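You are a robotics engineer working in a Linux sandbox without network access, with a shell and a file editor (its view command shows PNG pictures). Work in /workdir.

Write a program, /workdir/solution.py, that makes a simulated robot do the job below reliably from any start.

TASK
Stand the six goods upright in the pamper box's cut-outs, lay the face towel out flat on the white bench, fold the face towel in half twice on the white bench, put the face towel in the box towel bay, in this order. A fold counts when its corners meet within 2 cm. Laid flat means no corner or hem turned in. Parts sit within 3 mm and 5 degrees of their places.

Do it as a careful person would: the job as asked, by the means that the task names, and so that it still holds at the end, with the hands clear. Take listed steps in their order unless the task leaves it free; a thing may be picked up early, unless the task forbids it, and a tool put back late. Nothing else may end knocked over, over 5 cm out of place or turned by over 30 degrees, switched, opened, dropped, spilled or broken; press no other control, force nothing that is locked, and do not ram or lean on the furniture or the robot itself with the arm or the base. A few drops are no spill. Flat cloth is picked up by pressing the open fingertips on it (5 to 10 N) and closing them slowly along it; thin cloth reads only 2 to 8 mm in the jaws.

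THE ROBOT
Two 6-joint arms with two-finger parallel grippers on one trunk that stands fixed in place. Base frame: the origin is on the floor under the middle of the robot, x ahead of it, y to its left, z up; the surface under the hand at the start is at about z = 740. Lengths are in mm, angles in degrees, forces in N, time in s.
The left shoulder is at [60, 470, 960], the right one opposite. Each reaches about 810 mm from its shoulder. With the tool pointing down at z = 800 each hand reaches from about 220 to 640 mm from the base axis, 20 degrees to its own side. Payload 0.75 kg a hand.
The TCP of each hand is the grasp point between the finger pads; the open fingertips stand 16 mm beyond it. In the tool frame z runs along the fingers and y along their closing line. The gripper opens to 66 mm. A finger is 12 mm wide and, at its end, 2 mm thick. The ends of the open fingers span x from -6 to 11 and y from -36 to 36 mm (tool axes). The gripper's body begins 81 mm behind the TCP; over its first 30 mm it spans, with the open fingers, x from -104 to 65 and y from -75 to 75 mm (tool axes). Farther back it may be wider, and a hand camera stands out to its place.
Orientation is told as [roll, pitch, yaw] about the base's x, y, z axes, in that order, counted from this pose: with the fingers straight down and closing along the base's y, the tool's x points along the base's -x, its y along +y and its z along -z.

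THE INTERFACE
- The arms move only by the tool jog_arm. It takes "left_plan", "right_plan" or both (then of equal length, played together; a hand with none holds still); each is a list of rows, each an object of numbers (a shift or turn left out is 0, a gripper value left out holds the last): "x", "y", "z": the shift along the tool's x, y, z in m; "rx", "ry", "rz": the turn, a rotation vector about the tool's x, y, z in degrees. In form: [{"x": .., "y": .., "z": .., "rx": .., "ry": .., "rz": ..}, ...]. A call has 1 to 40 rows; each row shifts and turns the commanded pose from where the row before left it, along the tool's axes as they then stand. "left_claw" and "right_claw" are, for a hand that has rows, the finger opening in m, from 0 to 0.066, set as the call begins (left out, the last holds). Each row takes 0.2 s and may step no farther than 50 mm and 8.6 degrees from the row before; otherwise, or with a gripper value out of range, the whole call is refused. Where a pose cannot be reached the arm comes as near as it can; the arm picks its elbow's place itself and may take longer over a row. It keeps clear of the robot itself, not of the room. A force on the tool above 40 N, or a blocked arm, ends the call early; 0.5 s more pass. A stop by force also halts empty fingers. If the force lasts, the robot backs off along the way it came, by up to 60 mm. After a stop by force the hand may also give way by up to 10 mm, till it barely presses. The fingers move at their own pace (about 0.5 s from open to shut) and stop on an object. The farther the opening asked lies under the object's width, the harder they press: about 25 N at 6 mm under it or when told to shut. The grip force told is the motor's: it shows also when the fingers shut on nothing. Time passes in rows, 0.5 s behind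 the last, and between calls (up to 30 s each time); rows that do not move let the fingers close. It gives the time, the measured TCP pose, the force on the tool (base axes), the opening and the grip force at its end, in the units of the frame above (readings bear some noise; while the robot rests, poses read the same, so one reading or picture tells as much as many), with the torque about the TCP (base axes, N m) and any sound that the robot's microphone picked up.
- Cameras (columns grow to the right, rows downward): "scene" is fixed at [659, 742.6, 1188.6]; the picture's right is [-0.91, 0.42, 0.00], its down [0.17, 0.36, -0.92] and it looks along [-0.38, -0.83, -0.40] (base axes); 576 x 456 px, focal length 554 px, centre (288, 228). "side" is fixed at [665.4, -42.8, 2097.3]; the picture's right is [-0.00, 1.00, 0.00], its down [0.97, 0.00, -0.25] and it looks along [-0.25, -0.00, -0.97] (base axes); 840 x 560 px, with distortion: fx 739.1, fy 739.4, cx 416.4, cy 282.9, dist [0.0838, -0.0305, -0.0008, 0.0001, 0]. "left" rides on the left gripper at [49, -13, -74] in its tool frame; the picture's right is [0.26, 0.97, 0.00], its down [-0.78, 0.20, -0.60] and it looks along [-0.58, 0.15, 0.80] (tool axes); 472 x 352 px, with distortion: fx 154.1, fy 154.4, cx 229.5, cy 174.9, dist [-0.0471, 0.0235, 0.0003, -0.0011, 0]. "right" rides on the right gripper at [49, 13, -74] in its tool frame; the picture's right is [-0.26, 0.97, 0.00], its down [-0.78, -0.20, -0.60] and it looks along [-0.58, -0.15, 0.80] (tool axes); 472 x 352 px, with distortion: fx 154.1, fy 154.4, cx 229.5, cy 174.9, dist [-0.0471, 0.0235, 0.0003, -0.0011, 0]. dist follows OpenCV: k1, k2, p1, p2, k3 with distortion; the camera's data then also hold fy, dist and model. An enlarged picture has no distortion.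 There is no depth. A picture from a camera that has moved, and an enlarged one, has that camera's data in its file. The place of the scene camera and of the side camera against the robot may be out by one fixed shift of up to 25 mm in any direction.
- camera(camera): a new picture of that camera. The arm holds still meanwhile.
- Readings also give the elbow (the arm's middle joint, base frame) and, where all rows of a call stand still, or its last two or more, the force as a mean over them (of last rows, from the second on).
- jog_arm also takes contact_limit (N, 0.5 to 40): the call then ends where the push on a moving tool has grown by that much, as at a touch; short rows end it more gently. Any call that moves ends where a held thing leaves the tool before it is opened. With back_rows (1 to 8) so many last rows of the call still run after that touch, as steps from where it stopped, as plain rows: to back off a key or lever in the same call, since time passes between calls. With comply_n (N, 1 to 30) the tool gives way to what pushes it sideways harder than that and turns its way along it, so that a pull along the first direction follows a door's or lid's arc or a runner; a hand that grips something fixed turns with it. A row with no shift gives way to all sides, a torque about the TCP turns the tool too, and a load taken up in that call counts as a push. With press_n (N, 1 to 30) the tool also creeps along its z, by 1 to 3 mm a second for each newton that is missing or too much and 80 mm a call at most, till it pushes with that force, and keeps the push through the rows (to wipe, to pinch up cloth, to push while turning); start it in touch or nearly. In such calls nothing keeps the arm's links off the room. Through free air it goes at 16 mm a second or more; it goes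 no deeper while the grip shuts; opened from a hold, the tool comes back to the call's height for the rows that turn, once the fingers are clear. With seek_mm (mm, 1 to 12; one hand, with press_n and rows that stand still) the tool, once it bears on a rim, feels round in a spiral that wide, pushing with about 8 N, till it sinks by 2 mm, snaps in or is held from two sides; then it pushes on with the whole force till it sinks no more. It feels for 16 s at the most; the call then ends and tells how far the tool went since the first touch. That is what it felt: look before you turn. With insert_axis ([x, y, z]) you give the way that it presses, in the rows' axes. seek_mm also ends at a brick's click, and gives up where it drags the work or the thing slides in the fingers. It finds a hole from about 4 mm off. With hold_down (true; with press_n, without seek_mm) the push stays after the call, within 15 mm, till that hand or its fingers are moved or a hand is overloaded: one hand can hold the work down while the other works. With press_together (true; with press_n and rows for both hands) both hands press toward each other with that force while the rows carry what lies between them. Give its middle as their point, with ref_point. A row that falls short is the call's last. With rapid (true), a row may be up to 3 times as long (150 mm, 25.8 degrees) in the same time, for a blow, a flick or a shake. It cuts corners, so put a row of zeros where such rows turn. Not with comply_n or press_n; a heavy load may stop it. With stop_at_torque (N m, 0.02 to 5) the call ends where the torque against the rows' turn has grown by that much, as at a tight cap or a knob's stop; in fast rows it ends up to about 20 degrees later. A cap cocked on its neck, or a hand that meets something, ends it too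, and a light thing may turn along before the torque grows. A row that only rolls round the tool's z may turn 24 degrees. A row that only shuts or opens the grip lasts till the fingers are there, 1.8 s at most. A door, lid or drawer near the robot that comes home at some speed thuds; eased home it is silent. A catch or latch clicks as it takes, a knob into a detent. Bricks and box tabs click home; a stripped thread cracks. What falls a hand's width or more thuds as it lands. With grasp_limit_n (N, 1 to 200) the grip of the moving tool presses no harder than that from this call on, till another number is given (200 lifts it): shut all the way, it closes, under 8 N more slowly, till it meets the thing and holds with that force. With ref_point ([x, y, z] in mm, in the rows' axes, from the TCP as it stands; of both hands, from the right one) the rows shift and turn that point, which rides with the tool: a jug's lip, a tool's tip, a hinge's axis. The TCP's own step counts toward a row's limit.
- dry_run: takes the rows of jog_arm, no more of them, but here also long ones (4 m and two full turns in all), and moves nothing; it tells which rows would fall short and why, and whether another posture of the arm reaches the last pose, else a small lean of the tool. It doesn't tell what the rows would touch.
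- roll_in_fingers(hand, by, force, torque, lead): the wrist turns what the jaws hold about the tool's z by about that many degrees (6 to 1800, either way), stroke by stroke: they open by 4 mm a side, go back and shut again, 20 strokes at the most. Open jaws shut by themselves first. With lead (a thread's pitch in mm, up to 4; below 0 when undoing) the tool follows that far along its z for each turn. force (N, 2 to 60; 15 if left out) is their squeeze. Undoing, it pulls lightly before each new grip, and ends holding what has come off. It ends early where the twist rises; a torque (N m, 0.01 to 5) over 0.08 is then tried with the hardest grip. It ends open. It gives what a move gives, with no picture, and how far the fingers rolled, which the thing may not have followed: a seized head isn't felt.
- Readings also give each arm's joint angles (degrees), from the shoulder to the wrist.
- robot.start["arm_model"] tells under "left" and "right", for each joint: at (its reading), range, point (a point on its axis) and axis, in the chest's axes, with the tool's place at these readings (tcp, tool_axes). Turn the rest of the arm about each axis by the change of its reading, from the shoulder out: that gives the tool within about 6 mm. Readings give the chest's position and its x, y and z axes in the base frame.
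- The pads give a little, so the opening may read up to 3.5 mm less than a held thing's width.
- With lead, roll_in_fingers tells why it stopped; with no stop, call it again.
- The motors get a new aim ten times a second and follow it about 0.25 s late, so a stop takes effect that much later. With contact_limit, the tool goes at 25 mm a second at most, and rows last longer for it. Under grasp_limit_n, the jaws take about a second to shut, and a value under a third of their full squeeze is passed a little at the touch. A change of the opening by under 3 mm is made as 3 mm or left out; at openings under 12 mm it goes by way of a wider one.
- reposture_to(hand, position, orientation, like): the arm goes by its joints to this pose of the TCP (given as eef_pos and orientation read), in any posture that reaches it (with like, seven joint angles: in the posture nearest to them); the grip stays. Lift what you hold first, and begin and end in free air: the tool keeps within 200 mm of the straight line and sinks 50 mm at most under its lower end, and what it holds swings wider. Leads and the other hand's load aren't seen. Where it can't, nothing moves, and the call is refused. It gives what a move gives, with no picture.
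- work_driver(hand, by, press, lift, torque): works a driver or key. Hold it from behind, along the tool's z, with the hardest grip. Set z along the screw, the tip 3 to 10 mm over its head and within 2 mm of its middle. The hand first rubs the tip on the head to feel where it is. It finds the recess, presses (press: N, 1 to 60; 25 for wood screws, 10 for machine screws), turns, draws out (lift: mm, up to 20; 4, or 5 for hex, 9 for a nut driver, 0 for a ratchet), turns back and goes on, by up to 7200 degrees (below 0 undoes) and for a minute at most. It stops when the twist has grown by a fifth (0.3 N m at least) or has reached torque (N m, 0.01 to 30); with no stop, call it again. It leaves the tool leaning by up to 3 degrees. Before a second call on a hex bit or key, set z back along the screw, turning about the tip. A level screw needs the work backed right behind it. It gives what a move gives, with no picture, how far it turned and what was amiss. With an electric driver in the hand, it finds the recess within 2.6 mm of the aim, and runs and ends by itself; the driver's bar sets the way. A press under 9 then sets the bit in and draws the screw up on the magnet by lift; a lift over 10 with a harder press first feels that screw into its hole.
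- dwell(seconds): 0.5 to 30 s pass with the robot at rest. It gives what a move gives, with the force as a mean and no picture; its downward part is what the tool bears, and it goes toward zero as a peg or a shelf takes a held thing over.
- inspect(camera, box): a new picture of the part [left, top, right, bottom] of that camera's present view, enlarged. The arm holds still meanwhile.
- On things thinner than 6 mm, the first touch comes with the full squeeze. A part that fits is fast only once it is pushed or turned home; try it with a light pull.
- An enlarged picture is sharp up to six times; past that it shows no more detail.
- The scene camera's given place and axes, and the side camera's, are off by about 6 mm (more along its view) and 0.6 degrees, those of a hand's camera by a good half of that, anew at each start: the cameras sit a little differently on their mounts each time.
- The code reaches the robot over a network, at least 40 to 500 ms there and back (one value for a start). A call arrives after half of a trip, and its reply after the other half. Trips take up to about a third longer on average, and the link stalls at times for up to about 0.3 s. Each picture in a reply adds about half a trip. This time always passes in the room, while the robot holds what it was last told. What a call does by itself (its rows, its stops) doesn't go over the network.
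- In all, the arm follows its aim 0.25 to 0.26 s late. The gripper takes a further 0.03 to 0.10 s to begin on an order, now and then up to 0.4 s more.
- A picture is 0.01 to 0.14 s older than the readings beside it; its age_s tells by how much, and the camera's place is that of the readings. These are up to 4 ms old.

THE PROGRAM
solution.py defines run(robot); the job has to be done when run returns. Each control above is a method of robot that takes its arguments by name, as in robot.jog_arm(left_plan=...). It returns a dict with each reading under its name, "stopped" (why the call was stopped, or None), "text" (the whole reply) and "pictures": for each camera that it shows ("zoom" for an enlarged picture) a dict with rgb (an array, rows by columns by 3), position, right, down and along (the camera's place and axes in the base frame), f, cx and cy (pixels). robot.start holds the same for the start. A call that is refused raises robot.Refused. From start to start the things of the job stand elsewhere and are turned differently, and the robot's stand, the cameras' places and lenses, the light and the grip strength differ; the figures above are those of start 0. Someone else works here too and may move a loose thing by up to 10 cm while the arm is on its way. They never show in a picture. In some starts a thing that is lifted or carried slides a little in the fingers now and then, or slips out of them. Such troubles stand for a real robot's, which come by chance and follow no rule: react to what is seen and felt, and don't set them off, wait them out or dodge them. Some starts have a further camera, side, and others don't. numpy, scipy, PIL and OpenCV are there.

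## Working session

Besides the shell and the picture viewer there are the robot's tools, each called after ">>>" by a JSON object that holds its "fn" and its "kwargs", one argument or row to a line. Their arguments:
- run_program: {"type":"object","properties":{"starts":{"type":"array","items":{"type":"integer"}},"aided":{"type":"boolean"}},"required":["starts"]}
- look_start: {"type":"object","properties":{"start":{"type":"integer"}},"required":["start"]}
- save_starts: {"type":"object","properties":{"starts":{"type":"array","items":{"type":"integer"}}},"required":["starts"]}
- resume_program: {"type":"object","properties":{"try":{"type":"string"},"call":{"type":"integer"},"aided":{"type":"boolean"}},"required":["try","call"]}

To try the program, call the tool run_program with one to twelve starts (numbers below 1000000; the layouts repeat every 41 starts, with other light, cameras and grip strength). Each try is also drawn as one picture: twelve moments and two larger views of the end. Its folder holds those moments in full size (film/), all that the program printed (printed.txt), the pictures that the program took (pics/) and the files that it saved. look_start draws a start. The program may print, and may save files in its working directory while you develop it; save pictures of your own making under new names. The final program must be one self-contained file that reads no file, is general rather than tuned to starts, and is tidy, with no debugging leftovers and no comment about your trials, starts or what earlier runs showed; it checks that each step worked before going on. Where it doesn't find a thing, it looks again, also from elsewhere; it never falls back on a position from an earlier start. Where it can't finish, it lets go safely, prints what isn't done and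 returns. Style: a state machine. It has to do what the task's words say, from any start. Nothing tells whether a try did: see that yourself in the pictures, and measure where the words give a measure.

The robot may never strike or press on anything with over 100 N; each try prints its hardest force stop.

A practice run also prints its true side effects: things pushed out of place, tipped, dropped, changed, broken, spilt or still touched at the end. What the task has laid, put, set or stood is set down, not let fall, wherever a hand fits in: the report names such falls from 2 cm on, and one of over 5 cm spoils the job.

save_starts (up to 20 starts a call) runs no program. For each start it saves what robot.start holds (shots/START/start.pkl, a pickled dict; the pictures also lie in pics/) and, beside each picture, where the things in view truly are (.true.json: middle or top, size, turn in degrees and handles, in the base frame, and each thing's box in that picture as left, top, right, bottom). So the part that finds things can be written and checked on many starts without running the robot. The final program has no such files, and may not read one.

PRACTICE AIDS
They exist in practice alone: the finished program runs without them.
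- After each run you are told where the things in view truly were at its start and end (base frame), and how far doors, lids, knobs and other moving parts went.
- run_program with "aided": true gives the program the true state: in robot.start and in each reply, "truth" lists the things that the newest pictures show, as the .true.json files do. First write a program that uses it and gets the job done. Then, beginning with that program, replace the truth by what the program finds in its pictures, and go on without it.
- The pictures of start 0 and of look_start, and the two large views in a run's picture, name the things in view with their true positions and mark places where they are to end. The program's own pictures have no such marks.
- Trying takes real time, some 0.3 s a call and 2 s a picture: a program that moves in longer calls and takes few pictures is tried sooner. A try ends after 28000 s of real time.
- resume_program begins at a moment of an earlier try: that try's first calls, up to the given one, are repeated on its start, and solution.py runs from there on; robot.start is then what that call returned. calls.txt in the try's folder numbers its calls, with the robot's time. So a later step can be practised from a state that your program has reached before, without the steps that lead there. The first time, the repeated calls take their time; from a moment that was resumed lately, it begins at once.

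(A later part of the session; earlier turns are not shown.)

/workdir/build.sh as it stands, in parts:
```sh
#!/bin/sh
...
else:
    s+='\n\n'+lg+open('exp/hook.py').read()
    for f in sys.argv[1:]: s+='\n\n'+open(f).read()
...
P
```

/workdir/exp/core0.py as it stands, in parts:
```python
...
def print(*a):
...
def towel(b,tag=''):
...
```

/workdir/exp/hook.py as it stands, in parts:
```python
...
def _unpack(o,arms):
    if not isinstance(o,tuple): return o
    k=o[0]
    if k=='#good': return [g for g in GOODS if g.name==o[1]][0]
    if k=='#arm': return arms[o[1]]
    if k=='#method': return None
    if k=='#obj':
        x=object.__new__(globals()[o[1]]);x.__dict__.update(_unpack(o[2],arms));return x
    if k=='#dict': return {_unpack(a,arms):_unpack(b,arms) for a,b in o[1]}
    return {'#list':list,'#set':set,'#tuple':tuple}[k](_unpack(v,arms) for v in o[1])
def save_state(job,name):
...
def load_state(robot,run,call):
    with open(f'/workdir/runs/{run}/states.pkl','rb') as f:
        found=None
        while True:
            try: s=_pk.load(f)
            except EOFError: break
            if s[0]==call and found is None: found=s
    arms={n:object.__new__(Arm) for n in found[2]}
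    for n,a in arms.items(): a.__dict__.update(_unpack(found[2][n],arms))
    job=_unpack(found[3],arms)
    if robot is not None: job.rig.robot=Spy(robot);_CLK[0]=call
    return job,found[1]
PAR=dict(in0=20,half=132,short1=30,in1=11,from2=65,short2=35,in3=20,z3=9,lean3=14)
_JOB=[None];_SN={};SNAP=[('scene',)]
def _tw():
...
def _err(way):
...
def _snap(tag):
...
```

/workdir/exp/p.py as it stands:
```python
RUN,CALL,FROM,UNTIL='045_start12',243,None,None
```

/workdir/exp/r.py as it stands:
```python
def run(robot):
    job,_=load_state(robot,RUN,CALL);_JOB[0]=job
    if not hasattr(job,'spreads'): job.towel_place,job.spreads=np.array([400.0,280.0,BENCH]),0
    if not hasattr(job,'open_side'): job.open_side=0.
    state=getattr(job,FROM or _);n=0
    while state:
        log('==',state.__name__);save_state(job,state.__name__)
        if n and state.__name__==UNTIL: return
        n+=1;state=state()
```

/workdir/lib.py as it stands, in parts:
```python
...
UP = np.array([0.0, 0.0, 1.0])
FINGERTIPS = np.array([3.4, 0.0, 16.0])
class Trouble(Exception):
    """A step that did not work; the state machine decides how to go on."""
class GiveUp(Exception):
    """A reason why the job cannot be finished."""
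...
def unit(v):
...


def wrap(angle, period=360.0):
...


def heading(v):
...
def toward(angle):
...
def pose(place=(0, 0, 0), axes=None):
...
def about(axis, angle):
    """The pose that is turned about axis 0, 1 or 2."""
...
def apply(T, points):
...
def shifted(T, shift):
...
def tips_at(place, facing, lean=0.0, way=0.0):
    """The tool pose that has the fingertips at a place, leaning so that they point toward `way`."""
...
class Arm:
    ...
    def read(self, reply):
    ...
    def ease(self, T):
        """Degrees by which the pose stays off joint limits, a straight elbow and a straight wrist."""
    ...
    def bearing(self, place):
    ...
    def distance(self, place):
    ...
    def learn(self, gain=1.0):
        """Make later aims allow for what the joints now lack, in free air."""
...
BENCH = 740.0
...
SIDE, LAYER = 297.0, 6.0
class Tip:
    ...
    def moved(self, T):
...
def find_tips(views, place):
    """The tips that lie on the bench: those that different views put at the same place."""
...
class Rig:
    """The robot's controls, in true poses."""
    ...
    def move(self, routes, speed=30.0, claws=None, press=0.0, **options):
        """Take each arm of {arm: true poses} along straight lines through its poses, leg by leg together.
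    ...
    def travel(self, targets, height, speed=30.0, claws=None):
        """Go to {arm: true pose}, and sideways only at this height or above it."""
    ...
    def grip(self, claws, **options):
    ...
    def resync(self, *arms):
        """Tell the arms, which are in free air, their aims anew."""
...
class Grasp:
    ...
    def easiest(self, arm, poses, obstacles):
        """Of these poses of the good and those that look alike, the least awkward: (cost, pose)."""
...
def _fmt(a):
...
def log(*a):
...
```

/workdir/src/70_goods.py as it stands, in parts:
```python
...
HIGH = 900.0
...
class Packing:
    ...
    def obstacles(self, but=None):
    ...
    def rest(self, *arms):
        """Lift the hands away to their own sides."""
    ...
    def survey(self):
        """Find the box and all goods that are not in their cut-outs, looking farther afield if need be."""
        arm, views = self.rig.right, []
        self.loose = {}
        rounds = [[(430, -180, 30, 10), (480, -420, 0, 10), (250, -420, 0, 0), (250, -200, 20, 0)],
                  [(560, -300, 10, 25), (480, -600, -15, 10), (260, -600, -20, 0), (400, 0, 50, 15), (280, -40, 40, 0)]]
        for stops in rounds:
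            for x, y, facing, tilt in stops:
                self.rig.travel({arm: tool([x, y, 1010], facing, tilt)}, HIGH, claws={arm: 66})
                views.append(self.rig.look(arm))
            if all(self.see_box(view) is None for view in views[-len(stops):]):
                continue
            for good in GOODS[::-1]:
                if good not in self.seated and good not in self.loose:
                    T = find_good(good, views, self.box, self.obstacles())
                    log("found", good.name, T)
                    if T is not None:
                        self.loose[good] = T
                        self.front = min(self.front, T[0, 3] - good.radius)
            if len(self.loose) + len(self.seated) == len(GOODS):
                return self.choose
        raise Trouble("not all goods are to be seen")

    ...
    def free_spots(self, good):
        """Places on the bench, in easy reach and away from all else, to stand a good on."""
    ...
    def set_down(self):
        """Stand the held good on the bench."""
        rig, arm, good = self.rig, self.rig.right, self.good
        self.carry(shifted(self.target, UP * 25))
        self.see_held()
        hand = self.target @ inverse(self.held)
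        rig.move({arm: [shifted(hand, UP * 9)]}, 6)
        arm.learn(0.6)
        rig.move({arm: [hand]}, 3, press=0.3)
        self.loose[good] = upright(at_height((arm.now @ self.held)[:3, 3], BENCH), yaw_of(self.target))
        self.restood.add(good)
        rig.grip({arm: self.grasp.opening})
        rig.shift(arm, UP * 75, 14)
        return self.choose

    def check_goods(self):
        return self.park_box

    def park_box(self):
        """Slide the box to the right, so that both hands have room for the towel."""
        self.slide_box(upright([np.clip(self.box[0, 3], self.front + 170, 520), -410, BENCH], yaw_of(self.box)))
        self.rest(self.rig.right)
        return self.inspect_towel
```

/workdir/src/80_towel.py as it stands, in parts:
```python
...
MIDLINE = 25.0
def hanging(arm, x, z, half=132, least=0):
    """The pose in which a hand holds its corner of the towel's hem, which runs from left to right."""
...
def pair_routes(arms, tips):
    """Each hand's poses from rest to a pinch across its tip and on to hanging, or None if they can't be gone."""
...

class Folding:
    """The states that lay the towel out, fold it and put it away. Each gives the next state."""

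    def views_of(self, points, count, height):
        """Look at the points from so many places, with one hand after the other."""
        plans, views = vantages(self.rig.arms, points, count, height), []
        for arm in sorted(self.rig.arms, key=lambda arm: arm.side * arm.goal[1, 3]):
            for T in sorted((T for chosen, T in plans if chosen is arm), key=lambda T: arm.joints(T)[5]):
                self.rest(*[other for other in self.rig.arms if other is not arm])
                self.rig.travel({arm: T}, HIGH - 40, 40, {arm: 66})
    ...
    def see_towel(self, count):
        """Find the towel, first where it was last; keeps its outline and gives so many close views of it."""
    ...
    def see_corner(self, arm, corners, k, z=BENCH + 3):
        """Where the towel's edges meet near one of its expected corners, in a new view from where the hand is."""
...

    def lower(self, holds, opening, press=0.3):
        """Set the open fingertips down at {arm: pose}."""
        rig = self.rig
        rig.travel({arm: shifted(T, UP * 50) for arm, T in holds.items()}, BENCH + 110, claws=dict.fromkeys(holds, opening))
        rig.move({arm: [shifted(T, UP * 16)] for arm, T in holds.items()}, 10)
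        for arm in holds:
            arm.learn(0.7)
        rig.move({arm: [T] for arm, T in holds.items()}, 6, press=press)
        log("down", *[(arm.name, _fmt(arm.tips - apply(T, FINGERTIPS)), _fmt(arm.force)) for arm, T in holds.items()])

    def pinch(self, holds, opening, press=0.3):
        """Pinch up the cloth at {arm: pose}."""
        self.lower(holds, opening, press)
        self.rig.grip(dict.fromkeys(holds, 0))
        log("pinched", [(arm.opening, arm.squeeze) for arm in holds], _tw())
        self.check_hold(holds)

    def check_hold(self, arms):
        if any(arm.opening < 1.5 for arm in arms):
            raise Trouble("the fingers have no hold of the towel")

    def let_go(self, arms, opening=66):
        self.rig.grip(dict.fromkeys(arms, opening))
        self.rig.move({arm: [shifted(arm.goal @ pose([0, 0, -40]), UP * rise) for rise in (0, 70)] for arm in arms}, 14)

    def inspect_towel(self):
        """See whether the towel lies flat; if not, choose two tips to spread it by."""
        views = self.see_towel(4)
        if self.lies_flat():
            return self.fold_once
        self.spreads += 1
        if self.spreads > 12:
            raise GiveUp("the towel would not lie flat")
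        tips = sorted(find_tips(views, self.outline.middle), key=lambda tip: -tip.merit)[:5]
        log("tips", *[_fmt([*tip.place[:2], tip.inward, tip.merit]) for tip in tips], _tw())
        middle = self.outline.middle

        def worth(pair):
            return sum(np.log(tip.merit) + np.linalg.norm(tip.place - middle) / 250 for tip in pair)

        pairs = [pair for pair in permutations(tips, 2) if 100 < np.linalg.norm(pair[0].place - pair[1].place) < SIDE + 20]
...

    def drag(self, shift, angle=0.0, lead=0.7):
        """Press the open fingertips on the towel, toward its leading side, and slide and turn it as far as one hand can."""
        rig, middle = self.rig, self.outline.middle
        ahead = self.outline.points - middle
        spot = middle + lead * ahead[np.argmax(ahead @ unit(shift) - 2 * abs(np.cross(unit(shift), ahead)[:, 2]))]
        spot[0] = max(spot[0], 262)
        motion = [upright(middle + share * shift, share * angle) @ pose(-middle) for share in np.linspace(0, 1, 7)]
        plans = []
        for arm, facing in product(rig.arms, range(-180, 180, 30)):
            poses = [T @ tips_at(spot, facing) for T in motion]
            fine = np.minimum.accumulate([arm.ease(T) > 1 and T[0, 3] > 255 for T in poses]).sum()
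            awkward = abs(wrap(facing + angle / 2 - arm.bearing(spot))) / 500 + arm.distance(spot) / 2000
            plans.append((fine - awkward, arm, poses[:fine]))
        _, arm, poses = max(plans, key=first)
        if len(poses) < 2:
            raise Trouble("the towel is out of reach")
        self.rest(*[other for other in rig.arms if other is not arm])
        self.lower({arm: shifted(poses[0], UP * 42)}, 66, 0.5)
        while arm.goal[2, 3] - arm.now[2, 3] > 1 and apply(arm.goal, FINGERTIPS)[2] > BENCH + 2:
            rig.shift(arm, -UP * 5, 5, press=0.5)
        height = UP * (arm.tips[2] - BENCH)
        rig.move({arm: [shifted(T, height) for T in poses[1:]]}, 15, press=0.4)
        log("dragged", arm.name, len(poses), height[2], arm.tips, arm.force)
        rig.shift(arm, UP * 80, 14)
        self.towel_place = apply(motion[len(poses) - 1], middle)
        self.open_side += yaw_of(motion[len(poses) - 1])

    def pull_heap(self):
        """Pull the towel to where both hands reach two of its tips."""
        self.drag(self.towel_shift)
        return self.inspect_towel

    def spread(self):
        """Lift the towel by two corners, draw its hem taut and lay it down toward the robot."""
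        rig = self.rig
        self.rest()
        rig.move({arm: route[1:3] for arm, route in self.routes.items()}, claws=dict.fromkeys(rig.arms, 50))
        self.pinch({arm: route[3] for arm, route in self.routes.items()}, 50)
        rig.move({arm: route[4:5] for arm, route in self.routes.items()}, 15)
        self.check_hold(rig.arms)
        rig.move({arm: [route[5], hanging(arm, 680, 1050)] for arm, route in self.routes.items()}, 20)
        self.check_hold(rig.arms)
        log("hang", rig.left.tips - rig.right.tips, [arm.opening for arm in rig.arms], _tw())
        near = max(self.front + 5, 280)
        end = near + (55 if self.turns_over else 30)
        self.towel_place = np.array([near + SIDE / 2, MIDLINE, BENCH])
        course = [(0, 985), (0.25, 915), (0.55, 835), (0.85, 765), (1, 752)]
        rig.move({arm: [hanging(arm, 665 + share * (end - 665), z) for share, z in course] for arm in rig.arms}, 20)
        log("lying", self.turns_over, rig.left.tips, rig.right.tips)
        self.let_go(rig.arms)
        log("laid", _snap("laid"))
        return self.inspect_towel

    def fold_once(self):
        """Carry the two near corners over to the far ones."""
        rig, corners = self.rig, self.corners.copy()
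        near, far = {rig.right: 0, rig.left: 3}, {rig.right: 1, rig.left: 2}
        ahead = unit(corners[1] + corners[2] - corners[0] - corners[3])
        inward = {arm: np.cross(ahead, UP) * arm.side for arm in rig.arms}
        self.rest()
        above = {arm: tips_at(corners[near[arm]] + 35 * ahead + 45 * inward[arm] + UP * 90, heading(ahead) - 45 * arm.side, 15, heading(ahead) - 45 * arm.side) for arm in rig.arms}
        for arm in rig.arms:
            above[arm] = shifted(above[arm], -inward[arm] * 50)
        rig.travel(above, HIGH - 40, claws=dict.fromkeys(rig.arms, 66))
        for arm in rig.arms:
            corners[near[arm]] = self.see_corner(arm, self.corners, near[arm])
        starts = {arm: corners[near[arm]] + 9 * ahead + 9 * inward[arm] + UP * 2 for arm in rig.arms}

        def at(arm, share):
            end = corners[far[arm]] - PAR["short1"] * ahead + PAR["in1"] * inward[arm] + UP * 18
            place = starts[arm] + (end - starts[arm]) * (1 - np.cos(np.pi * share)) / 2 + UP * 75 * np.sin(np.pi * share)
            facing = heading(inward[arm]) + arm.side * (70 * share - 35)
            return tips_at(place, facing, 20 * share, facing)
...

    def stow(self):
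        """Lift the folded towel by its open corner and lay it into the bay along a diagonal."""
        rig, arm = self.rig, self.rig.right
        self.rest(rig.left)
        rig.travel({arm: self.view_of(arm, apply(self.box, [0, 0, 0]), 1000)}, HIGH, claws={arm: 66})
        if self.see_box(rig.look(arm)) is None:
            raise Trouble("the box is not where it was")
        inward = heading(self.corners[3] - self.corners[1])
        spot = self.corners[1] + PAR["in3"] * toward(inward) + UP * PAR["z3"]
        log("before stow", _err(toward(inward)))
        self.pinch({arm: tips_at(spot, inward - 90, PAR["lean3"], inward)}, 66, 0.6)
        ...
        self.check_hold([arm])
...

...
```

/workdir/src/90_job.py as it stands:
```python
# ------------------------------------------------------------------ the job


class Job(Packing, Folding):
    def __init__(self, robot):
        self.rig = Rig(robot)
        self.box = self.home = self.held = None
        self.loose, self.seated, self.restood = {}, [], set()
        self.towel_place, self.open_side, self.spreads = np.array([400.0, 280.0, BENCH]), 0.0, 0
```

View /workdir/dbg/a.png

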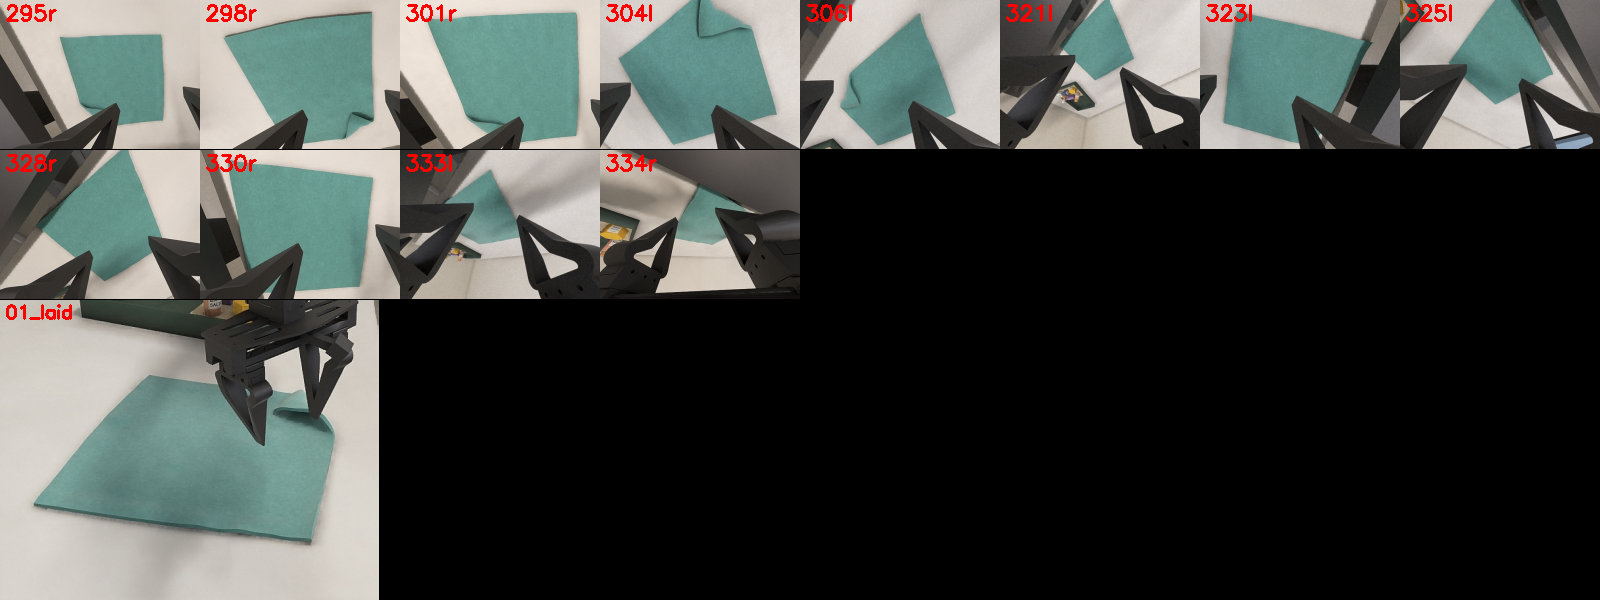

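```bash
cd /workdir; sed -n '/^class Good/,$p' src/20_shapes.py; cat src/40_find.py
```

```text
class Good(Shape):
    """A good as a stack of (outline, foot, top) parts; its frame lies in the middle of its foot.

    `period` is the turn after which it looks the same (0 if round), `grip` the height at which it
    is held and `tint` the span of its redness and blueness with the height of that colour.
    """

    def __init__(self, name, parts, bevel, period, place, grip, tint, marks=()):
        edges = [rim(ring(diameter), z, light=-1, step=2) for diameter, z in marks]
        for outline, low, high in parts:
            edges += [rim(outline, low, cap=-1, crease=low > 0, bevel=bevel * (low == 0), step=2),
                      rim(outline, high, bevel=bevel, step=2),
                      posts(outline, low, high, bevel=bevel * (len(outline) < 9), step=2)]
        super().__init__([prism(*part) for part in parts], edges)
        self.name, self.period, self.grip, self.tint = name, period, grip, tint
        self.clear = 0.33 if tint else 0.28
        self.outline = parts[0][0]
        self.height = parts[-1][2]
        self.radius = float(np.linalg.norm(self.outline, axis=1).max())
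        self.seat = pose([*place, HOLE_FLOOR])

    def width(self, facing):
        return float(np.ptp(self.outline @ toward(facing + 90)[:2]))

    def alike(self, T):
        return [T @ about(2, angle) for angle in range(0, 360, self.period or 15)]


BENCH = 740.0
WALL_TOP, INSERT_TOP, HOLE_FLOOR, BAY_FLOOR = 38.4, 31.0, 14.0, 4.0
BAY_MIDDLE = np.array([0.0, -65.0, BAY_FLOOR])
GOODS = [
    Good("butter tin", [(ring(50), 0, 42)], 2.3, 0, (-61, 127.1), 35, None, marks=[(42, 42)]),
    Good("beeswax candle", [(ring(50.8, 6), 0, 48)], 1.5, 60, (61, 127.1), 38, (0.08, 0.4, -3, -0.65, 42)),
    Good("guest soap", [(oblong(58, 24), 0, 48)], 1.1, 180, (-2, 65.1), 37, (0.06, 0.28, 0.14, 0.5, 36)),
    Good("lip balm", [(ring(19), 0, 48), (ring(19), 48, 66)], 1.0, 0, (-66, 65.1), 50, (0.34, 2, -0.12, 0.4, 24)),
    Good("bath oil bottle", [(oblong(32, 32), 0, 62), (ring(21), 62, 82)], 1.3, 90, (1, 127.1), 52,
         (-1, -0.05, 0.15, 1, 50)),
    Good("salts tube", [(ring(28), 0, 76), (ring(23), 76, 88)], 1.0, 0, (65, 65.1), 62, (0.14, 0.36, -0.42, -0.07, 60)),
]


def box_shape():
    """The box, with its frame under its middle and the insert toward +y."""
    outer, inner = oblong(200.3, 330), oblong(191.8, 321.6)
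    insert = oblong(191.8, 129.8) + [0, 95.9]
    solids = [prism(oblong(3.5, 330) + [x, 0], 1, WALL_TOP - 1) for x in (-98, 98)]
    solids += [prism(oblong(200, 3.5) + [0, y], 1, WALL_TOP - 1) for y in (-163, 163)]
    solids.append(prism(insert, 0, INSERT_TOP))
    wall = dict(crease=False, light=1, bevel=1.2, step=5)
    inside = rim(inner, WALL_TOP, side=-1, **wall)
    edges = [rim(outer, WALL_TOP, **wall), rim(outer, 0, cap=-1, **wall), inside[inside[:, 1] > 45],
             rim(insert, BAY_FLOOR, cap=-1, crease=False, light=-1, step=4)[:48],
             rim(insert, INSERT_TOP, crease=False, light=-1, step=4)[:48],
             rim(insert, INSERT_TOP, light=-1, step=4)[48:]]
    for good in GOODS:
        hole = good.outline * (1 + 0.65 / abs(good.outline).max(0)) + good.seat[:2, 3]
        edges.append(rim(hole, INSERT_TOP, side=-1, light=-1))
    return Shape(solids, edges)


BOX = box_shape()

# ------------------------------------------------------------------ finding the box and the goods


class Chart:
    """A grid over part of the bench, with x down its rows and y along its columns."""

    def __init__(self, low, high, cell):
        self.low, self.cell = np.array(low, float), cell
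        axes = [np.arange(a, b, cell) for a, b in zip(low, high)]
        self.spots = np.stack(np.meshgrid(*axes, indexing="ij"), -1)

    def paint(self, view, image, z, others=()):
        """The image as it would lie at height z, and the cells that the view shows."""
        points = level(self.spots.reshape(-1, 2), z)
        shown = view.unhidden(points, others) & (unit(points - view.eye[:3, 3])[:, 2] < -0.4)
        return sample(image, view.project(points).reshape(self.spots.shape)), shown.reshape(self.spots.shape[:2])


def fit_camera(arm, views):
    """Find how the hand camera sits on its mount, from the fingers in its pictures."""
    mount = difference(arm.camera_as_told, arm.camera)
    for window in (14, 8, 4, 2, 2):
        matches = []
        for view in views:
            points, pixels, normals, light = view.edges(fingers(view.opening), view.hand, None)
            matches.append((view, points, normals, *view.nearest_edges(pixels, normals, light, window)))

        def misses(mount):
            arm.camera = arm.camera_as_told @ nudge(mount)
            for view in views:
                view.locate()
            found = [((v.project(apply(v.hand, p)) - at) * n).sum(1) * trust for v, p, n, at, trust in matches]
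            return np.concatenate([np.concatenate(found) / len(views), mount / [3, 3, 6, 0.3, 0.3, 0.3]])

        mount = least_squares(misses, mount, loss="cauchy", f_scale=window / 6).x
        misses(mount)
    return np.median([fit(fingers(v.opening), v.hand, [v], [1e-3] * 6, (2,), None)[1] for v in views])


def box_guesses(views, count=4):
    """Likely poses of the box, from where the bench is green and where it is cream."""
    chart = Chart((100, -750), (950, 750), 6)
    green, cream, seen = np.zeros((3, *chart.spots.shape[:2]), np.float32)
    for view in views:
        colours, shown = chart.paint(view, view.colours, BENCH + 25)
        bright, red, blue = cv2.split(colours)
        green += shown * (red < -0.04) * (blue < 0.05) * ((bright < -0.6) | (red < -0.3))
        cream += shown * (bright > -0.6) * (blue < -0.07) * (abs(red) < 0.2)
        seen += shown
    green, cream = green / np.maximum(seen, 1), cream / np.maximum(seen, 1)
    plain = (seen > 0) - green
    spots = level(Chart((-210, -210), (211, 211), 6).spots.reshape(-1, 2), 0)
    scores = []
    for yaw in range(0, 360, 6):
        x, y, _ = apply(about(2, -yaw), spots).T.reshape(3, 71, 71)
        box = (abs(x) < 100) & (abs(y) < 165)
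        bay, insert = box & (y < 33), (abs(x) < 90) & (abs(y - 97) < 56)
        around = (abs(x) < 125) & (abs(y) < 190) & ~box
        parts = (green, 1.0 * bay - insert - around + 2.0 * (box & ~bay & ~insert)), (plain, -1.0 * bay), (cream, insert)
        scores.append(sum(cv2.filter2D(a, -1, np.float32(k), borderType=cv2.BORDER_CONSTANT) for a, k in parts))
    scores, guesses = np.array(scores), []
    for _ in range(count):
        k, i, j = np.unravel_index(scores.argmax(), scores.shape)
        if scores[k, i, j] > 150:
            guesses.append(upright([*chart.spots[i, j], BENCH], 6 * k))
        scores[np.arange(k - 3, k + 4) % 60, max(i - 8, 0):i + 9, max(j - 8, 0):j + 9] = 0
    return guesses


def sight_box(view, guess, doubt, others=()):
    """The box's pose as one view has it when the arm's readings may be `doubt` degrees off, or None."""
    best = (None, 0.0, 0)
    tilts = [(0, 0)] + [(a, b) for a in (-doubt, doubt) for b in (-doubt, doubt)] * (doubt > 1.5)
    for pitch, yaw in tilts:
        start = view.eye @ nudge([0, 0, 0, pitch, yaw, 0]) @ inverse(view.eye) @ guess
        found = fit(BOX, start, [view], np.array([8, 8, 6, 1.5, 1.5, 2]) * doubt, (16, 12, 8, 5, 3, 2, 2), others)
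        best = max(best, found, key=lambda result: result[1] * result[2])
        if best[1] > 0.8:
            break
    return best[0] if best[1] > 0.62 and best[2] > 110 else None


def fit_joints(sightings, box):
    """Find the joints' offsets and the box's pose from (view, box in the camera's frame) pairs."""
    arms = list({view.arm.name: view.arm for view, _ in sightings}.values())
    insert = pose([0, 80, INSERT_TOP])
    spread = np.array([0.5, 0.5, 0.8, 0.2, 0.2, 0.12])

    def misses(x):
        for arm, offsets in zip(arms, x[3:].reshape(-1, 6)):
            arm.offsets = offsets.copy()
        for view, _ in sightings:
            view.locate()
        true = upright([x[0], x[1], BENCH], x[2]) @ insert
        found = [difference(true, view.eye @ seen @ insert) / spread for view, seen in sightings]
        return np.concatenate([*found, x[3:] / 2.5])

    x = np.concatenate([box[:2, 3], [yaw_of(box)], *[arm.offsets for arm in arms]])
    x = least_squares(misses, x, loss="soft_l1").x
    return upright([x[0], x[1], BENCH], x[2]), misses(x)[:6 * len(sightings)].reshape(-1, 6)


def best_of(shape, poses, views, others=()):
    """Of poses that differ only by a shift, the one whose edges show best, and its merit."""
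    merit, count = np.zeros(len(poses)), 8
    for view in views:
        points, pixels, normals, light = view.edges(shape, poses[0], others)
        if len(points):
            pick = slice(None, None, len(points) // 80 + 1)
            moved = view.project(apply(poses[0], points[pick]) + (poses[:, None, :3, 3] - poses[0, :3, 3]))
            across = view.contrast(moved, normals[pick], light[pick], 1.5)
            along = view.contrast(moved, normals[pick, ::-1] * [1, -1], 0, 1.5)
            clear = np.maximum(across - along, 0)
            merit += (clear / (clear + 0.08) * view.inside(moved)).sum(1)
            count += moved.shape[1]
    return poses[merit.argmax()], merit.max() / count


def settle(good, guesses, views, reach, others=()):
    """Fit a good that rests on the bench within `reach` of one of the guesses. Gives pose and share met."""
    steps = np.linspace(-reach, reach, 13)
    shifts = sorted(([x, y, 0] for x in steps for y in steps), key=np.linalg.norm)
    tried = [best_of(good, np.array([shifted(T, s) for s in shifts]), views, others) for T in guesses]
    best = (guesses[0], 0.0, 0)
    for T, _ in sorted(tried, key=lambda entry: -entry[1])[:3]:
        flat = upright(T[:3, 3], 0)
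        moved = Moved(good, inverse(flat) @ T)
        found, share, count = fit(moved, flat, views, [5, 5, 0, 0, 0, 6 * bool(good.period or lean_of(T) > 45)],
                                  (5, 3, 2, 2), others)
        best = max(best, (found @ moved.offset, share, count), key=lambda result: result[1])
    return best[0], best[1] * (best[2] > 25)


def good_mask(good, view):
    """Where the picture has the good's colour or, on the tin, the print of its lid."""
    bright, red, blue = cv2.split(view.colours)
    if good.tint:
        return np.float32((red > good.tint[0]) & (red < good.tint[1]) & (blue > good.tint[2]) & (blue < good.tint[3]))
    size = 2 * int(view.lens.focal[0] / 55) + 1
    paper = cv2.morphologyEx(bright, cv2.MORPH_CLOSE, np.ones((size, size)))
    return np.float32((paper - bright > 0.15) & (paper > -0.45) & (abs(red) < 0.09) & (abs(blue) < 0.09))


def lying_poses(good, middle):
    """The ways in which a good may lie on its side with its middle over a point."""
    sides = (90, 0) if good.period == 180 else (90,)
    for side in sides:
        centre = at_height(middle, BENCH + good.width(side - 90) / 2)
        for yaw in range(0, 360, 12):
            yield upright(centre, yaw) @ about(1, 90) @ about(2, -side) @ pose([0, 0, -good.height / 2])


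def find_good(good, views, box, others):
    """The pose of a good anywhere on the bench outside the box, or None."""
    chart = Chart((140, -760), (950, 760), 4)
    height = good.tint[4] if good.tint else good.height
    votes, seen = np.zeros((2, *chart.spots.shape[:2]), np.float32)
    for view in views:
        mask, shown = chart.paint(view, good_mask(good, view), BENCH + height)
        votes += mask * shown
        seen += shown
    local = apply(inverse(box), level(chart.spots.reshape(-1, 2), 0)).reshape(*seen.shape, 3)
    votes *= (abs(local[..., 0]) > 104) | (abs(local[..., 1]) > 169)
    votes /= np.maximum(seen, 1)
    around = cv2.blur(votes, (21, 21)) * 441 - cv2.blur(votes, (13, 13)) * 169
    votes = cv2.GaussianBlur(votes, (0, 0), min(good.radius, 20) / 8) - (0 if good.tint else around / 60)
    best = (None, 0.45 if good.tint else 0.3)
    for _ in range(3):
        peak = np.unravel_index(votes.argmax(), votes.shape)
        if votes[peak] < 0.06 or best[1] > 0.6:
            break
        middle = at_height(chart.spots[peak], BENCH)
        votes[np.linalg.norm(chart.spots - middle[:2], axis=-1) < 35] = 0
        showing = [view for view in views if view.unhidden(middle[None] + UP * height, margin=4)[0]]
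        showing = sorted(showing, key=lambda view: np.linalg.norm(view.eye[:3, 3] - middle) / view.lens.focal[0])[:3]
        found = settle(good, [upright(middle, yaw) for yaw in range(0, good.period or 1, 10)], showing, 18, others)
        if good.tint and found[1] < 0.7:
            lying, share = settle(good, list(lying_poses(good, middle)), showing, 18, others)
            found = max(found, (lying, share - 0.08), key=lambda result: result[1])
        best = max(best, found, key=lambda result: result[1])
        if not good.tint and best[0] is not None:
            break
    return best[0]
```

```bash
cd /workdir; python3 - <<'P'
import re
s=open('src/80_towel.py').read()

s=s.replace('''class Folding:
''','''def first_fold(arm, corners, share):
    """A hand's pose on the arc from its near corner to the far one."""
    near, far = corners[[3, 2] if arm.side > 0 else [0, 1]]
    ahead = unit(corners[1] + corners[2] - corners[0] - corners[3])
    inward = np.cross(ahead, UP) * arm.side
    start, end = near + 9 * (ahead + inward) + UP * 2, far - PAR["short1"] * ahead + PAR["in1"] * inward + UP * 18
    place = start + (end - start) * (1 - np.cos(np.pi * share)) / 2 + UP * 75 * np.sin(np.pi * share)
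    facing = heading(inward) + arm.side * (70 * share - 35)
    return tips_at(place, facing, 20 * share, facing)


def second_fold(corners, share):
    """The left hand's pose on the arc from the left end of the halved towel to its right end."""
    way = unit(corners[1] - corners[2])
    inward = np.cross(way, UP)
    start = corners[2] + PAR["from2"] * inward + 10 * way + UP * 5
    end = corners[1] + PAR["from2"] * inward - PAR["short2"] * way + UP * 32
    place = start + (end - start) * (1 - np.cos(np.pi * share)) / 2 + UP * 80 * np.sin(np.pi * share)
    return tips_at(place, heading(-inward), 10 - 60 * share, heading(way))


class Folding:
''')
a=s.index('    def lower(self, holds'); b=s.index('    def drag(self')
s=s[:a]+'''    def lower(self, holds, opening, press=0.3):
        """Set the open fingertips down at {arm: pose}."""
        rig = self.rig
        rig.travel({arm: shifted(T, UP * 50) for arm, T in holds.items()}, BENCH + 110, claws=dict.fromkeys(holds, opening))
        rig.move({arm: [shifted(T, UP * 16)] for arm, T in holds.items()}, 10)
        for arm in holds:
            arm.learn(0.7)
        rig.move({arm: [T] for arm, T in holds.items()}, 6, press=press)
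        log("down", *[(arm.name, _fmt(arm.tips - apply(T, FINGERTIPS)), _fmt(arm.force)) for arm, T in holds.items()])
        if any(np.linalg.norm(arm.tips - apply(T, FINGERTIPS)) > 25 for arm, T in holds.items()):
            raise Trouble("the fingers did not get down to the towel")

    def pinch(self, holds, opening, press=0.3):
        """Pinch up the cloth at {arm: pose}."""
        self.lower(holds, opening, press)
        self.rig.grip(dict.fromkeys(holds, 0))
        log("pinched", [(arm.opening, arm.squeeze) for arm in holds], _tw())
        self.check_hold(holds)

    def check_hold(self, arms):
        if any(arm.opening < 1.5 for arm in arms):
            raise Trouble("the fingers have no hold of the towel")

    def let_go(self, arms, opening=66):
        self.way_down = None
        self.rig.grip(dict.fromkeys(arms, opening))
        self.rig.move({arm: [shifted(arm.goal @ pose([0, 0, -40]), UP * rise) for rise in (0, 70)] for arm in arms}, 14)

    def inspect_towel(self):
        """See how the towel lies and go on from there."""
        self.look_again = self.inspect_towel
        self.looks += 1
        if self.looks > 40:
            raise GiveUp("the towel would not lie as it should")
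        self.views = self.see_towel(2 if self.folds else 4)
        if self.folds == 2 and self.misshape(146, 146) < 30:
            return self.bring_quarter
        self.folds = min(self.folds, 1)
        if self.folds == 1 and self.misshape(SIDE, 146) < 25:
            return self.bring_half
        self.folds, self.open_side = 0, 0.0
        return self.bring_flat if self.misshape(SIDE, SIDE) < 40 else self.choose_tips

    def misshape(self, length, width):
        """How far the outline is from an oblong; keeps its corners, the open side running from corner 1 to corner 2."""
        try:
            corners = self.outline.corners()
        except Trouble:
            return np.inf
        sides = (corners + np.roll(corners, -1, 0)) / 2 - corners.mean(0)
        self.corners = corners = np.roll(corners, 1 - np.argmax(unit(sides) @ toward(self.open_side)), 0)
        self.sides = np.linalg.norm(corners - np.roll(corners, -1, 0), axis=1)
        gaps = np.linalg.norm(self.outline.points - corners[:, None], axis=2).min(1)
        log("shape", self.sides, gaps, self.outline.area / length / width, corners[:, :2], _tw())
        if gaps.max() > (30 if self.folds else 14) or self.outline.area < 0.85 * length * width:
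            return np.inf
        self.open_side = heading(corners[2] - corners[1]) - 90
        return abs(self.sides - [width, length, width, length]).max()

    def choose_tips(self):
        """Choose the two tips that are most likely neighbouring corners, and bring them within reach of both hands."""
        arms, middle = self.rig.arms, self.outline.middle
        tips = sorted(find_tips(self.views, middle), key=lambda tip: -tip.merit)[:5]
        log("tips", *[_fmt([*tip.place[:2], tip.inward, tip.merit]) for tip in tips], _tw())

        def worth(pair):
            near = (pair[0].place + pair[1].place)[0] / 2
            return sum(np.log(tip.merit) + np.linalg.norm(tip.place - middle) / 250 for tip in pair) - near / 600

        pairs = [pair for pair in permutations(tips, 2) if 100 < np.linalg.norm(pair[0].place - pair[1].place) < SIDE + 20]
        for pair in sorted((pair for pair in pairs if pair[0].place[1] > pair[1].place[1]), key=worth, reverse=True):
            self.routes = pair_routes(arms, pair)
            log("pair", pair[0].place, pair[1].place, bool(self.routes))
            if self.routes:
                self.turns_over = np.cross(pair[1].place - pair[0].place, toward(pair[0].inward) + toward(pair[1].inward))[2] < 0
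                return self.spread
            between, nearest = (pair[0].place + pair[1].place) / 2, self.outline.points[:, 0].min()
            shifts = [[x, y - between[1], 0] for x in range(-240, 161, 20) for y in range(-60, 161, 20)]
            for shift in sorted(np.array(shifts), key=np.linalg.norm):
                if nearest + shift[0] > min(nearest, max(self.front - 80, 210)) - 1 and all(
                        pair_routes(arms, [tip.moved(pose(shift + slip)) for tip in pair]) for slip in ([8, 8, 0], [8, -8, 0], [-8, 0, 0])):
                    self.drag(shift)
                    return self.inspect_towel
        raise Trouble("the towel shows no corners")

'''+s[b:]

s=s.replace('''        for arm, facing in product(rig.arms, range(-180, 180, 30)):
            poses = [T @ tips_at(spot, facing) for T in motion]
''','''        for arm, facing, lean in product(rig.arms, range(-180, 180, 30), (0, 15, 30)):
            poses = [T @ tips_at(spot, facing, lean, facing) for T in motion]
''').replace('''arm.bearing(spot))) / 500 + arm.distance(spot) / 2000''','''arm.bearing(spot))) / 500 + arm.distance(spot) / 2000 + lean / 100''')
a=s.index('    def pull_heap'); b=s.index('    def spread')
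s=s[:a]+s[b:]
a=s.index('    def spread'); b=s.index('    def stow')
s=s[:a]+'''    def spread(self):
        """Lift the towel by two corners, draw its hem taut and lay it down toward the robot."""
        rig = self.rig
        self.rest()
        rig.move({arm: route[1:3] for arm, route in self.routes.items()}, claws=dict.fromkeys(rig.arms, 50))
        self.pinch({arm: route[3] for arm, route in self.routes.items()}, 50)
        near = max(self.front + 5, 280)
        end = near + (55 if self.turns_over else 30)
        course = [(0, 985), (0.25, 915), (0.55, 835), (0.85, 765), (1, 752)]
        self.way_down = {arm: [hanging(arm, 665 + share * (end - 665), z) for share, z in course] for arm in rig.arms}
        self.towel_place = np.array([near + SIDE / 2, MIDLINE, BENCH])
        rig.move({arm: route[4:5] for arm, route in self.routes.items()}, 15)
        rig.move({arm: [route[5], hanging(arm, 680, 1050)] for arm, route in self.routes.items()}, 20)
        log("hang", rig.left.tips - rig.right.tips, [arm.opening for arm in rig.arms], _tw())
        rig.move(self.way_down, 20)
        log("lying", self.turns_over, rig.left.tips, rig.right.tips)
        self.let_go(rig.arms)
        log("laid", _snap("laid"))
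        self.ironed = 0
        return self.inspect_towel

    def bring_flat(self):
        """Draw the last waves out of the towel, and bring it to where both hands can fold it."""
        arms, corners, near = self.rig.arms, self.corners, max(self.front, 258)
        flat = self.sides.min() > SIDE - 14 and self.outline.area > 0.95 * SIDE ** 2
        reached = all(arm.ease(first_fold(arm, corners, share)) > 1 for arm in arms for share in (0, 0.5, 1))
        if flat and reached and corners[:, 0].min() > near - 6:
            return self.fold_once
        self.ironed += 1
        if abs(self.open_side) > 15 or self.ironed > 3:
            return self.choose_tips
        shift = np.array([near + 10 - corners[:, 0].min(), MIDLINE - corners[:, 1].mean(), 0])
        if not flat:
            way = toward(self.open_side + 90 * (self.sides.argmin() % 2))
            shift = way * (SIDE + 8 - self.sides.min()) * (1 if shift @ way > 12 else -1)
        self.drag(shift)
        return self.inspect_towel

    def fold_once(self):
        """Carry the two near corners over to the far ones."""
        rig, corners = self.rig, self.corners.copy()
        self.rest()
        above = {}
        for arm, near in zip(rig.arms, corners[[3, 0]]):
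            facing = self.open_side - 45 * arm.side
            above[arm] = tips_at(near + 35 * toward(self.open_side + 8 * arm.side) + UP * 90, facing, 15, facing)
        rig.travel(above, HIGH - 40, claws=dict.fromkeys(rig.arms, 66))
        corners[[3, 0]] = [self.see_corner(arm, self.corners, k) for arm, k in zip(rig.arms, (3, 0))]

        def arc(*tenths):
            return {arm: [first_fold(arm, corners, k / 10) for k in tenths] for arm in rig.arms}

        self.pinch({arm: first_fold(arm, corners, 0) for arm in rig.arms}, 50)
        log("bite", *[_fmt((arm.tips - corners[k]) @ about(2, self.open_side)[:3, :2]) for arm, k in zip(rig.arms, (3, 0))])
        self.way_down = arc(4, 2, 0)
        rig.move(arc(1, 2, 3, 4, 5, 6), 20)
        self.check_hold(rig.arms)
        corners[[2, 1]] = [self.see_corner(arm, self.corners, k) for arm, k in zip(rig.arms, (2, 1))]
        rig.move(arc(7, 8, 9, 10), 14)
        log("over", *[_fmt((arm.tips - corners[k]) @ about(2, self.open_side)[:3, :3]) for arm, k in zip(rig.arms, (2, 1))], _tw())
        self.check_hold(rig.arms)
        self.folds, self.towel_place = 1, corners.mean(0) + toward(self.open_side) * SIDE / 4
        self.let_go(rig.arms)
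        log("fold1", _snap("fold1"), _err(toward(self.open_side)))
        return self.inspect_towel

    def bring_half(self):
        """Bring the halved towel to where the left hand can fold it again."""
        shift = np.array([max(self.front + 95, 400), 290, BENCH]) - self.corners.mean(0)
        if np.linalg.norm(shift) < 50:
            return self.fold_again
        self.drag(shift)
        return self.inspect_towel

    def fold_again(self):
        """Carry the left end of the halved towel over to its right end."""
        rig, arm, corners = self.rig, self.rig.left, self.corners.copy()
        way, inward = toward(self.open_side - 90), -toward(self.open_side)
        self.rest(rig.right)
        rig.travel({arm: tips_at(corners[2] + 25 * way + UP * 100, self.open_side, 10, self.open_side)}, HIGH - 40, claws={arm: 66})
        corners[2] = self.see_corner(arm, self.corners, 2, BENCH + 6)

        def arc(*tenths):
            return {arm: [second_fold(corners, k / 10) for k in tenths]}

        log("before fold2", _err(-inward))
        self.pinch({arm: second_fold(corners, 0)}, 56, 0.4)
        log("bite", [(arm.tips - corners[2]) @ w for w in (way, inward)])
        self.way_down = arc(4, 2, 0)
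        rig.move(arc(1, 2, 3, 4, 5, 6), 20)
        self.check_hold([arm])
        corners[1] = self.see_corner(arm, self.corners, 1, BENCH + 6)
        rig.move(arc(7, 8, 9, 10), 14)
        log("over", [(arm.tips - corners[1]) @ w for w in (way, inward, UP)], _tw())
        self.check_hold([arm])
        self.folds, self.towel_place = 2, corners[1] + 72 * (inward - way)
        self.let_go([arm], 30)
        log("fold2", _snap("fold2"), _err(way))
        return self.inspect_towel

    def bring_quarter(self):
        """Bring the folded towel to where the right hand can lift it by its open corner."""
        shift = np.array([max(self.front + 105, 390), -70, BENCH]) - self.corners.mean(0)
        angle = wrap(-45 - self.open_side)
        if np.linalg.norm(shift) < 60 and abs(angle) < 25:
            return self.stow
        self.drag(shift, angle, 0)
        return self.inspect_towel

'''+s[b:]
open('src/80_towel.py','w').write(s)

open('src/90_job.py','w').write('''# ------------------------------------------------------------------ the job


class Job(Packing, Folding):
    """The state machine: each state does one step, checks it and gives the next state."""

    def __init__(self, robot):
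        self.rig = Rig(robot)
        self.look_again, self.troubles = self.calibrate, 0
        self.box = self.home = self.held = self.way_down = None
        self.loose, self.seated, self.restood = {}, [], set()
        self.towel_place, self.open_side = np.array([400.0, 280.0, BENCH]), 0.0
        self.looks = self.ironed = self.folds = 0

    def work(self, state):
        while state:
            log("==", state.__name__, _state(self, state))
            try:
                state = state()
            except (Trouble, self.rig.robot.Refused) as trouble:
                log("TROUBLE", trouble)
                self.troubles += 1
                if self.troubles > 20:
                    raise GiveUp(str(trouble))
                state = self.recover

    def recover(self):
        """Set down what the hands still hold, lift them clear and look again."""
        rig = self.rig
        way, self.way_down = self.way_down, None
        if way:
            rig.move(way, 15)
        if self.held is not None and rig.right.opening > self.grasp.width - 8:
            return self.put_back
        self.held = None
        rig.grip({arm: min(66, arm.opening + 30) for arm in rig.arms})
        rig.move({arm: [shifted(arm.goal, UP * max(0, 900 - arm.goal[2, 3]))] for arm in rig.arms}, 14)
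        rig.resync(*rig.arms)
        return self.look_again


def run(robot):
    job = Job(robot)
    log("start", _begin(job))
    try:
        job.work(job.calibrate)
    except GiveUp as reason:
        print(f"Not done: {reason}.")
''')
s=open('src/70_goods.py').read()
s=s.replace('''        arm, views = self.rig.right, []
        self.loose = {}
''','''        arm, views = self.rig.right, []
        self.look_again, self.loose = self.survey, {}
''')
s=s.replace('''        self.restood.add(good)
        rig.grip({arm: self.grasp.opening})
''','''        self.restood.add(good)
        self.held = None
        rig.grip({arm: self.grasp.opening})
''')
s=s.replace('''    def check_goods(self):
''','''    def put_back(self):
        """Lift the held good clear and choose a free spot for it."""
        arm = self.rig.right
        self.rig.shift(arm, UP * max(0, BENCH + 70 - (arm.now @ self.held)[2, 3]), 8)
        cost, self.target = self.grasp.easiest(arm, self.free_spots(self.good), self.obstacles())
        return self.set_down

    def check_goods(self):
''')
s=s.replace('''        """Slide the box to the right, so that both hands have room for the towel."""
''','''        """Slide the box to the right, so that both hands have room for the towel."""
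        self.look_again = self.park_box
''')
open('src/70_goods.py','w').write(s)
h=open('exp/hook.py').read()
h+='''
class _Until(BaseException): pass
UNTIL=None;_N=[0]
def _begin(job): _JOB[0]=job;return ''
def _state(job,state):
    v=job.__dict__.pop('views',None)
    save_state(job,state.__name__)
    if v is not None: job.views=v
    _N[0]+=1
    if _N[0]>1 and state.__name__==UNTIL: raise _Until()
    return ''
'''
h=h.replace("    if k=='#method': return None\n","    if k=='#method': return ('#m',o[1])\n").replace("    if robot is not None: job.rig","    for k,v in list(job.__dict__.items()):\n        if isinstance(v,tuple) and v[:1]==('#m',): setattr(job,k,getattr(job,v[1]))\n    if robot is not None: job.rig")
open('exp/hook.py','w').write(h)
open('exp/r.py','w').write('''def run(robot):
    job,_=load_state(robot,RUN,CALL);_JOB[0]=job
    for k,v in dict(towel_place=np.array([400.0,280.0,BENCH]),open_side=0.,looks=0,ironed=0,folds=0,troubles=0,way_down=None,look_again=job.inspect_towel).items():
        if not hasattr(job,k): setattr(job,k,v)
    try: job.work(getattr(job,FROM or _))
    except _Until: pass
''')
open('exp/p.py','w').write("RUN,CALL,FROM,UNTIL='046_start12',319,None,None\n")
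P
./build.sh exp/r.py exp/p.py
```

```text
(no output)
```

>>> {"fn": "resume_program", "kwargs": {
  "try": "046_start12",
  "call": 319,
  "aided": true
}}

```text
start 12: the program crashed; ended at 1595 s after 606 calls; force stops 0; side effects: face towel is still touched; picture: runs/047_start12/film.png
truly, at the start (base frame, mm): pamper box middle [587.0, -73.0, 760.0], turned 71.0 degrees; lip balm middle [577.0, -432.0, 773.0], turned -151.0 degrees; guest soap middle [245.0, -323.0, 764.0], turned 73.0 degrees; salts tube middle [307.0, -195.0, 784.0], turned -129.0 degrees; butter tin middle [539.0, -340.0, 761.0], turned 76.0 degrees; bath oil bottle middle [611.0, -296.0, 781.0], turned 73.0 degrees; beeswax candle middle [460.0, -342.0, 764.0], turned -115.0 degrees; face towel middle [426.0, 229.0, 762.0], its own corners [[502.0, 314.0, 749.0], [434.0, 190.0, 743.0], [476.0, 159.0, 743.0], [368.0, 350.0, 743.0]], 24% lying open; white bench top [540.0, 10.0, 740.0], turned -90.0 degrees; box towel bay top [648.0, -94.0, 744.0], turned 71.0 degrees
truly, at the end (base frame, mm): pamper box middle [515.0, -411.0, 760.0], turned 71.0 degrees; lip balm middle [431.0, -453.0, 787.0], turned -118.0 degrees; guest soap middle [452.0, -392.0, 778.0], turned 71.0 degrees; salts tube middle [475.0, -329.0, 798.0], turned -142.0 degrees; butter tin middle [375.0, -427.0, 775.0], turned 95.0 degrees; bath oil bottle middle [395.0, -369.0, 795.0], turned 160.0 degrees; beeswax candle middle [415.0, -311.0, 778.0], turned -109.0 degrees; face towel middle [401.0, 257.0, 770.0], its own corners [[462.0, 250.0, 851.0], [433.0, 147.0, 749.0], [428.0, 132.0, 743.0], [471.0, 234.0, 839.0]], 31% lying open; white bench top [540.0, 10.0, 740.0],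 turned -90.0 degrees; box towel bay top [576.0, -433.0, 744.0], turned 71.0 degrees
Traceback (most recent call last):
  File "solution.py", line 1863, in work
    state = state()
  File "solution.py", line 1794, in fold_again
    corners[1] = self.see_corner(arm, self.corners, 1, BENCH + 6)
                 ~~~~~~~~~~~~~~~^^^^^^^^^^^^^^^^^^^^^^^^^^^^^^^^^
  File "solution.py", line 1587, in see_corner
    found = crossing(*[outline.line(corner + 15 * way, corner + 65 * way, 24) for way in ways])
                       ~~~~~~~~~~~~^^^^^^^^^^^^^^^^^^^^^^^^^^^^^^^^^^^^^^^^^^
  File "solution.py", line 852, in line
    raise Trouble("an edge of the towel is not straight")
<run_path>.Trouble: an edge of the towel is not straight

During handling of the above exception, another exception occurred:

Traceback (most recent call last):
  File "solution.py", line 2010, in run
    try: job.work(getattr(job,FROM or _))
         ~~~~~~~~^^^^^^^^^^^^^^^^^^^^^^^^
  File "solution.py", line 1868, in work
    raise GiveUp(str(trouble))
<run_path>.GiveUp: an edge of the towel is not straight
```

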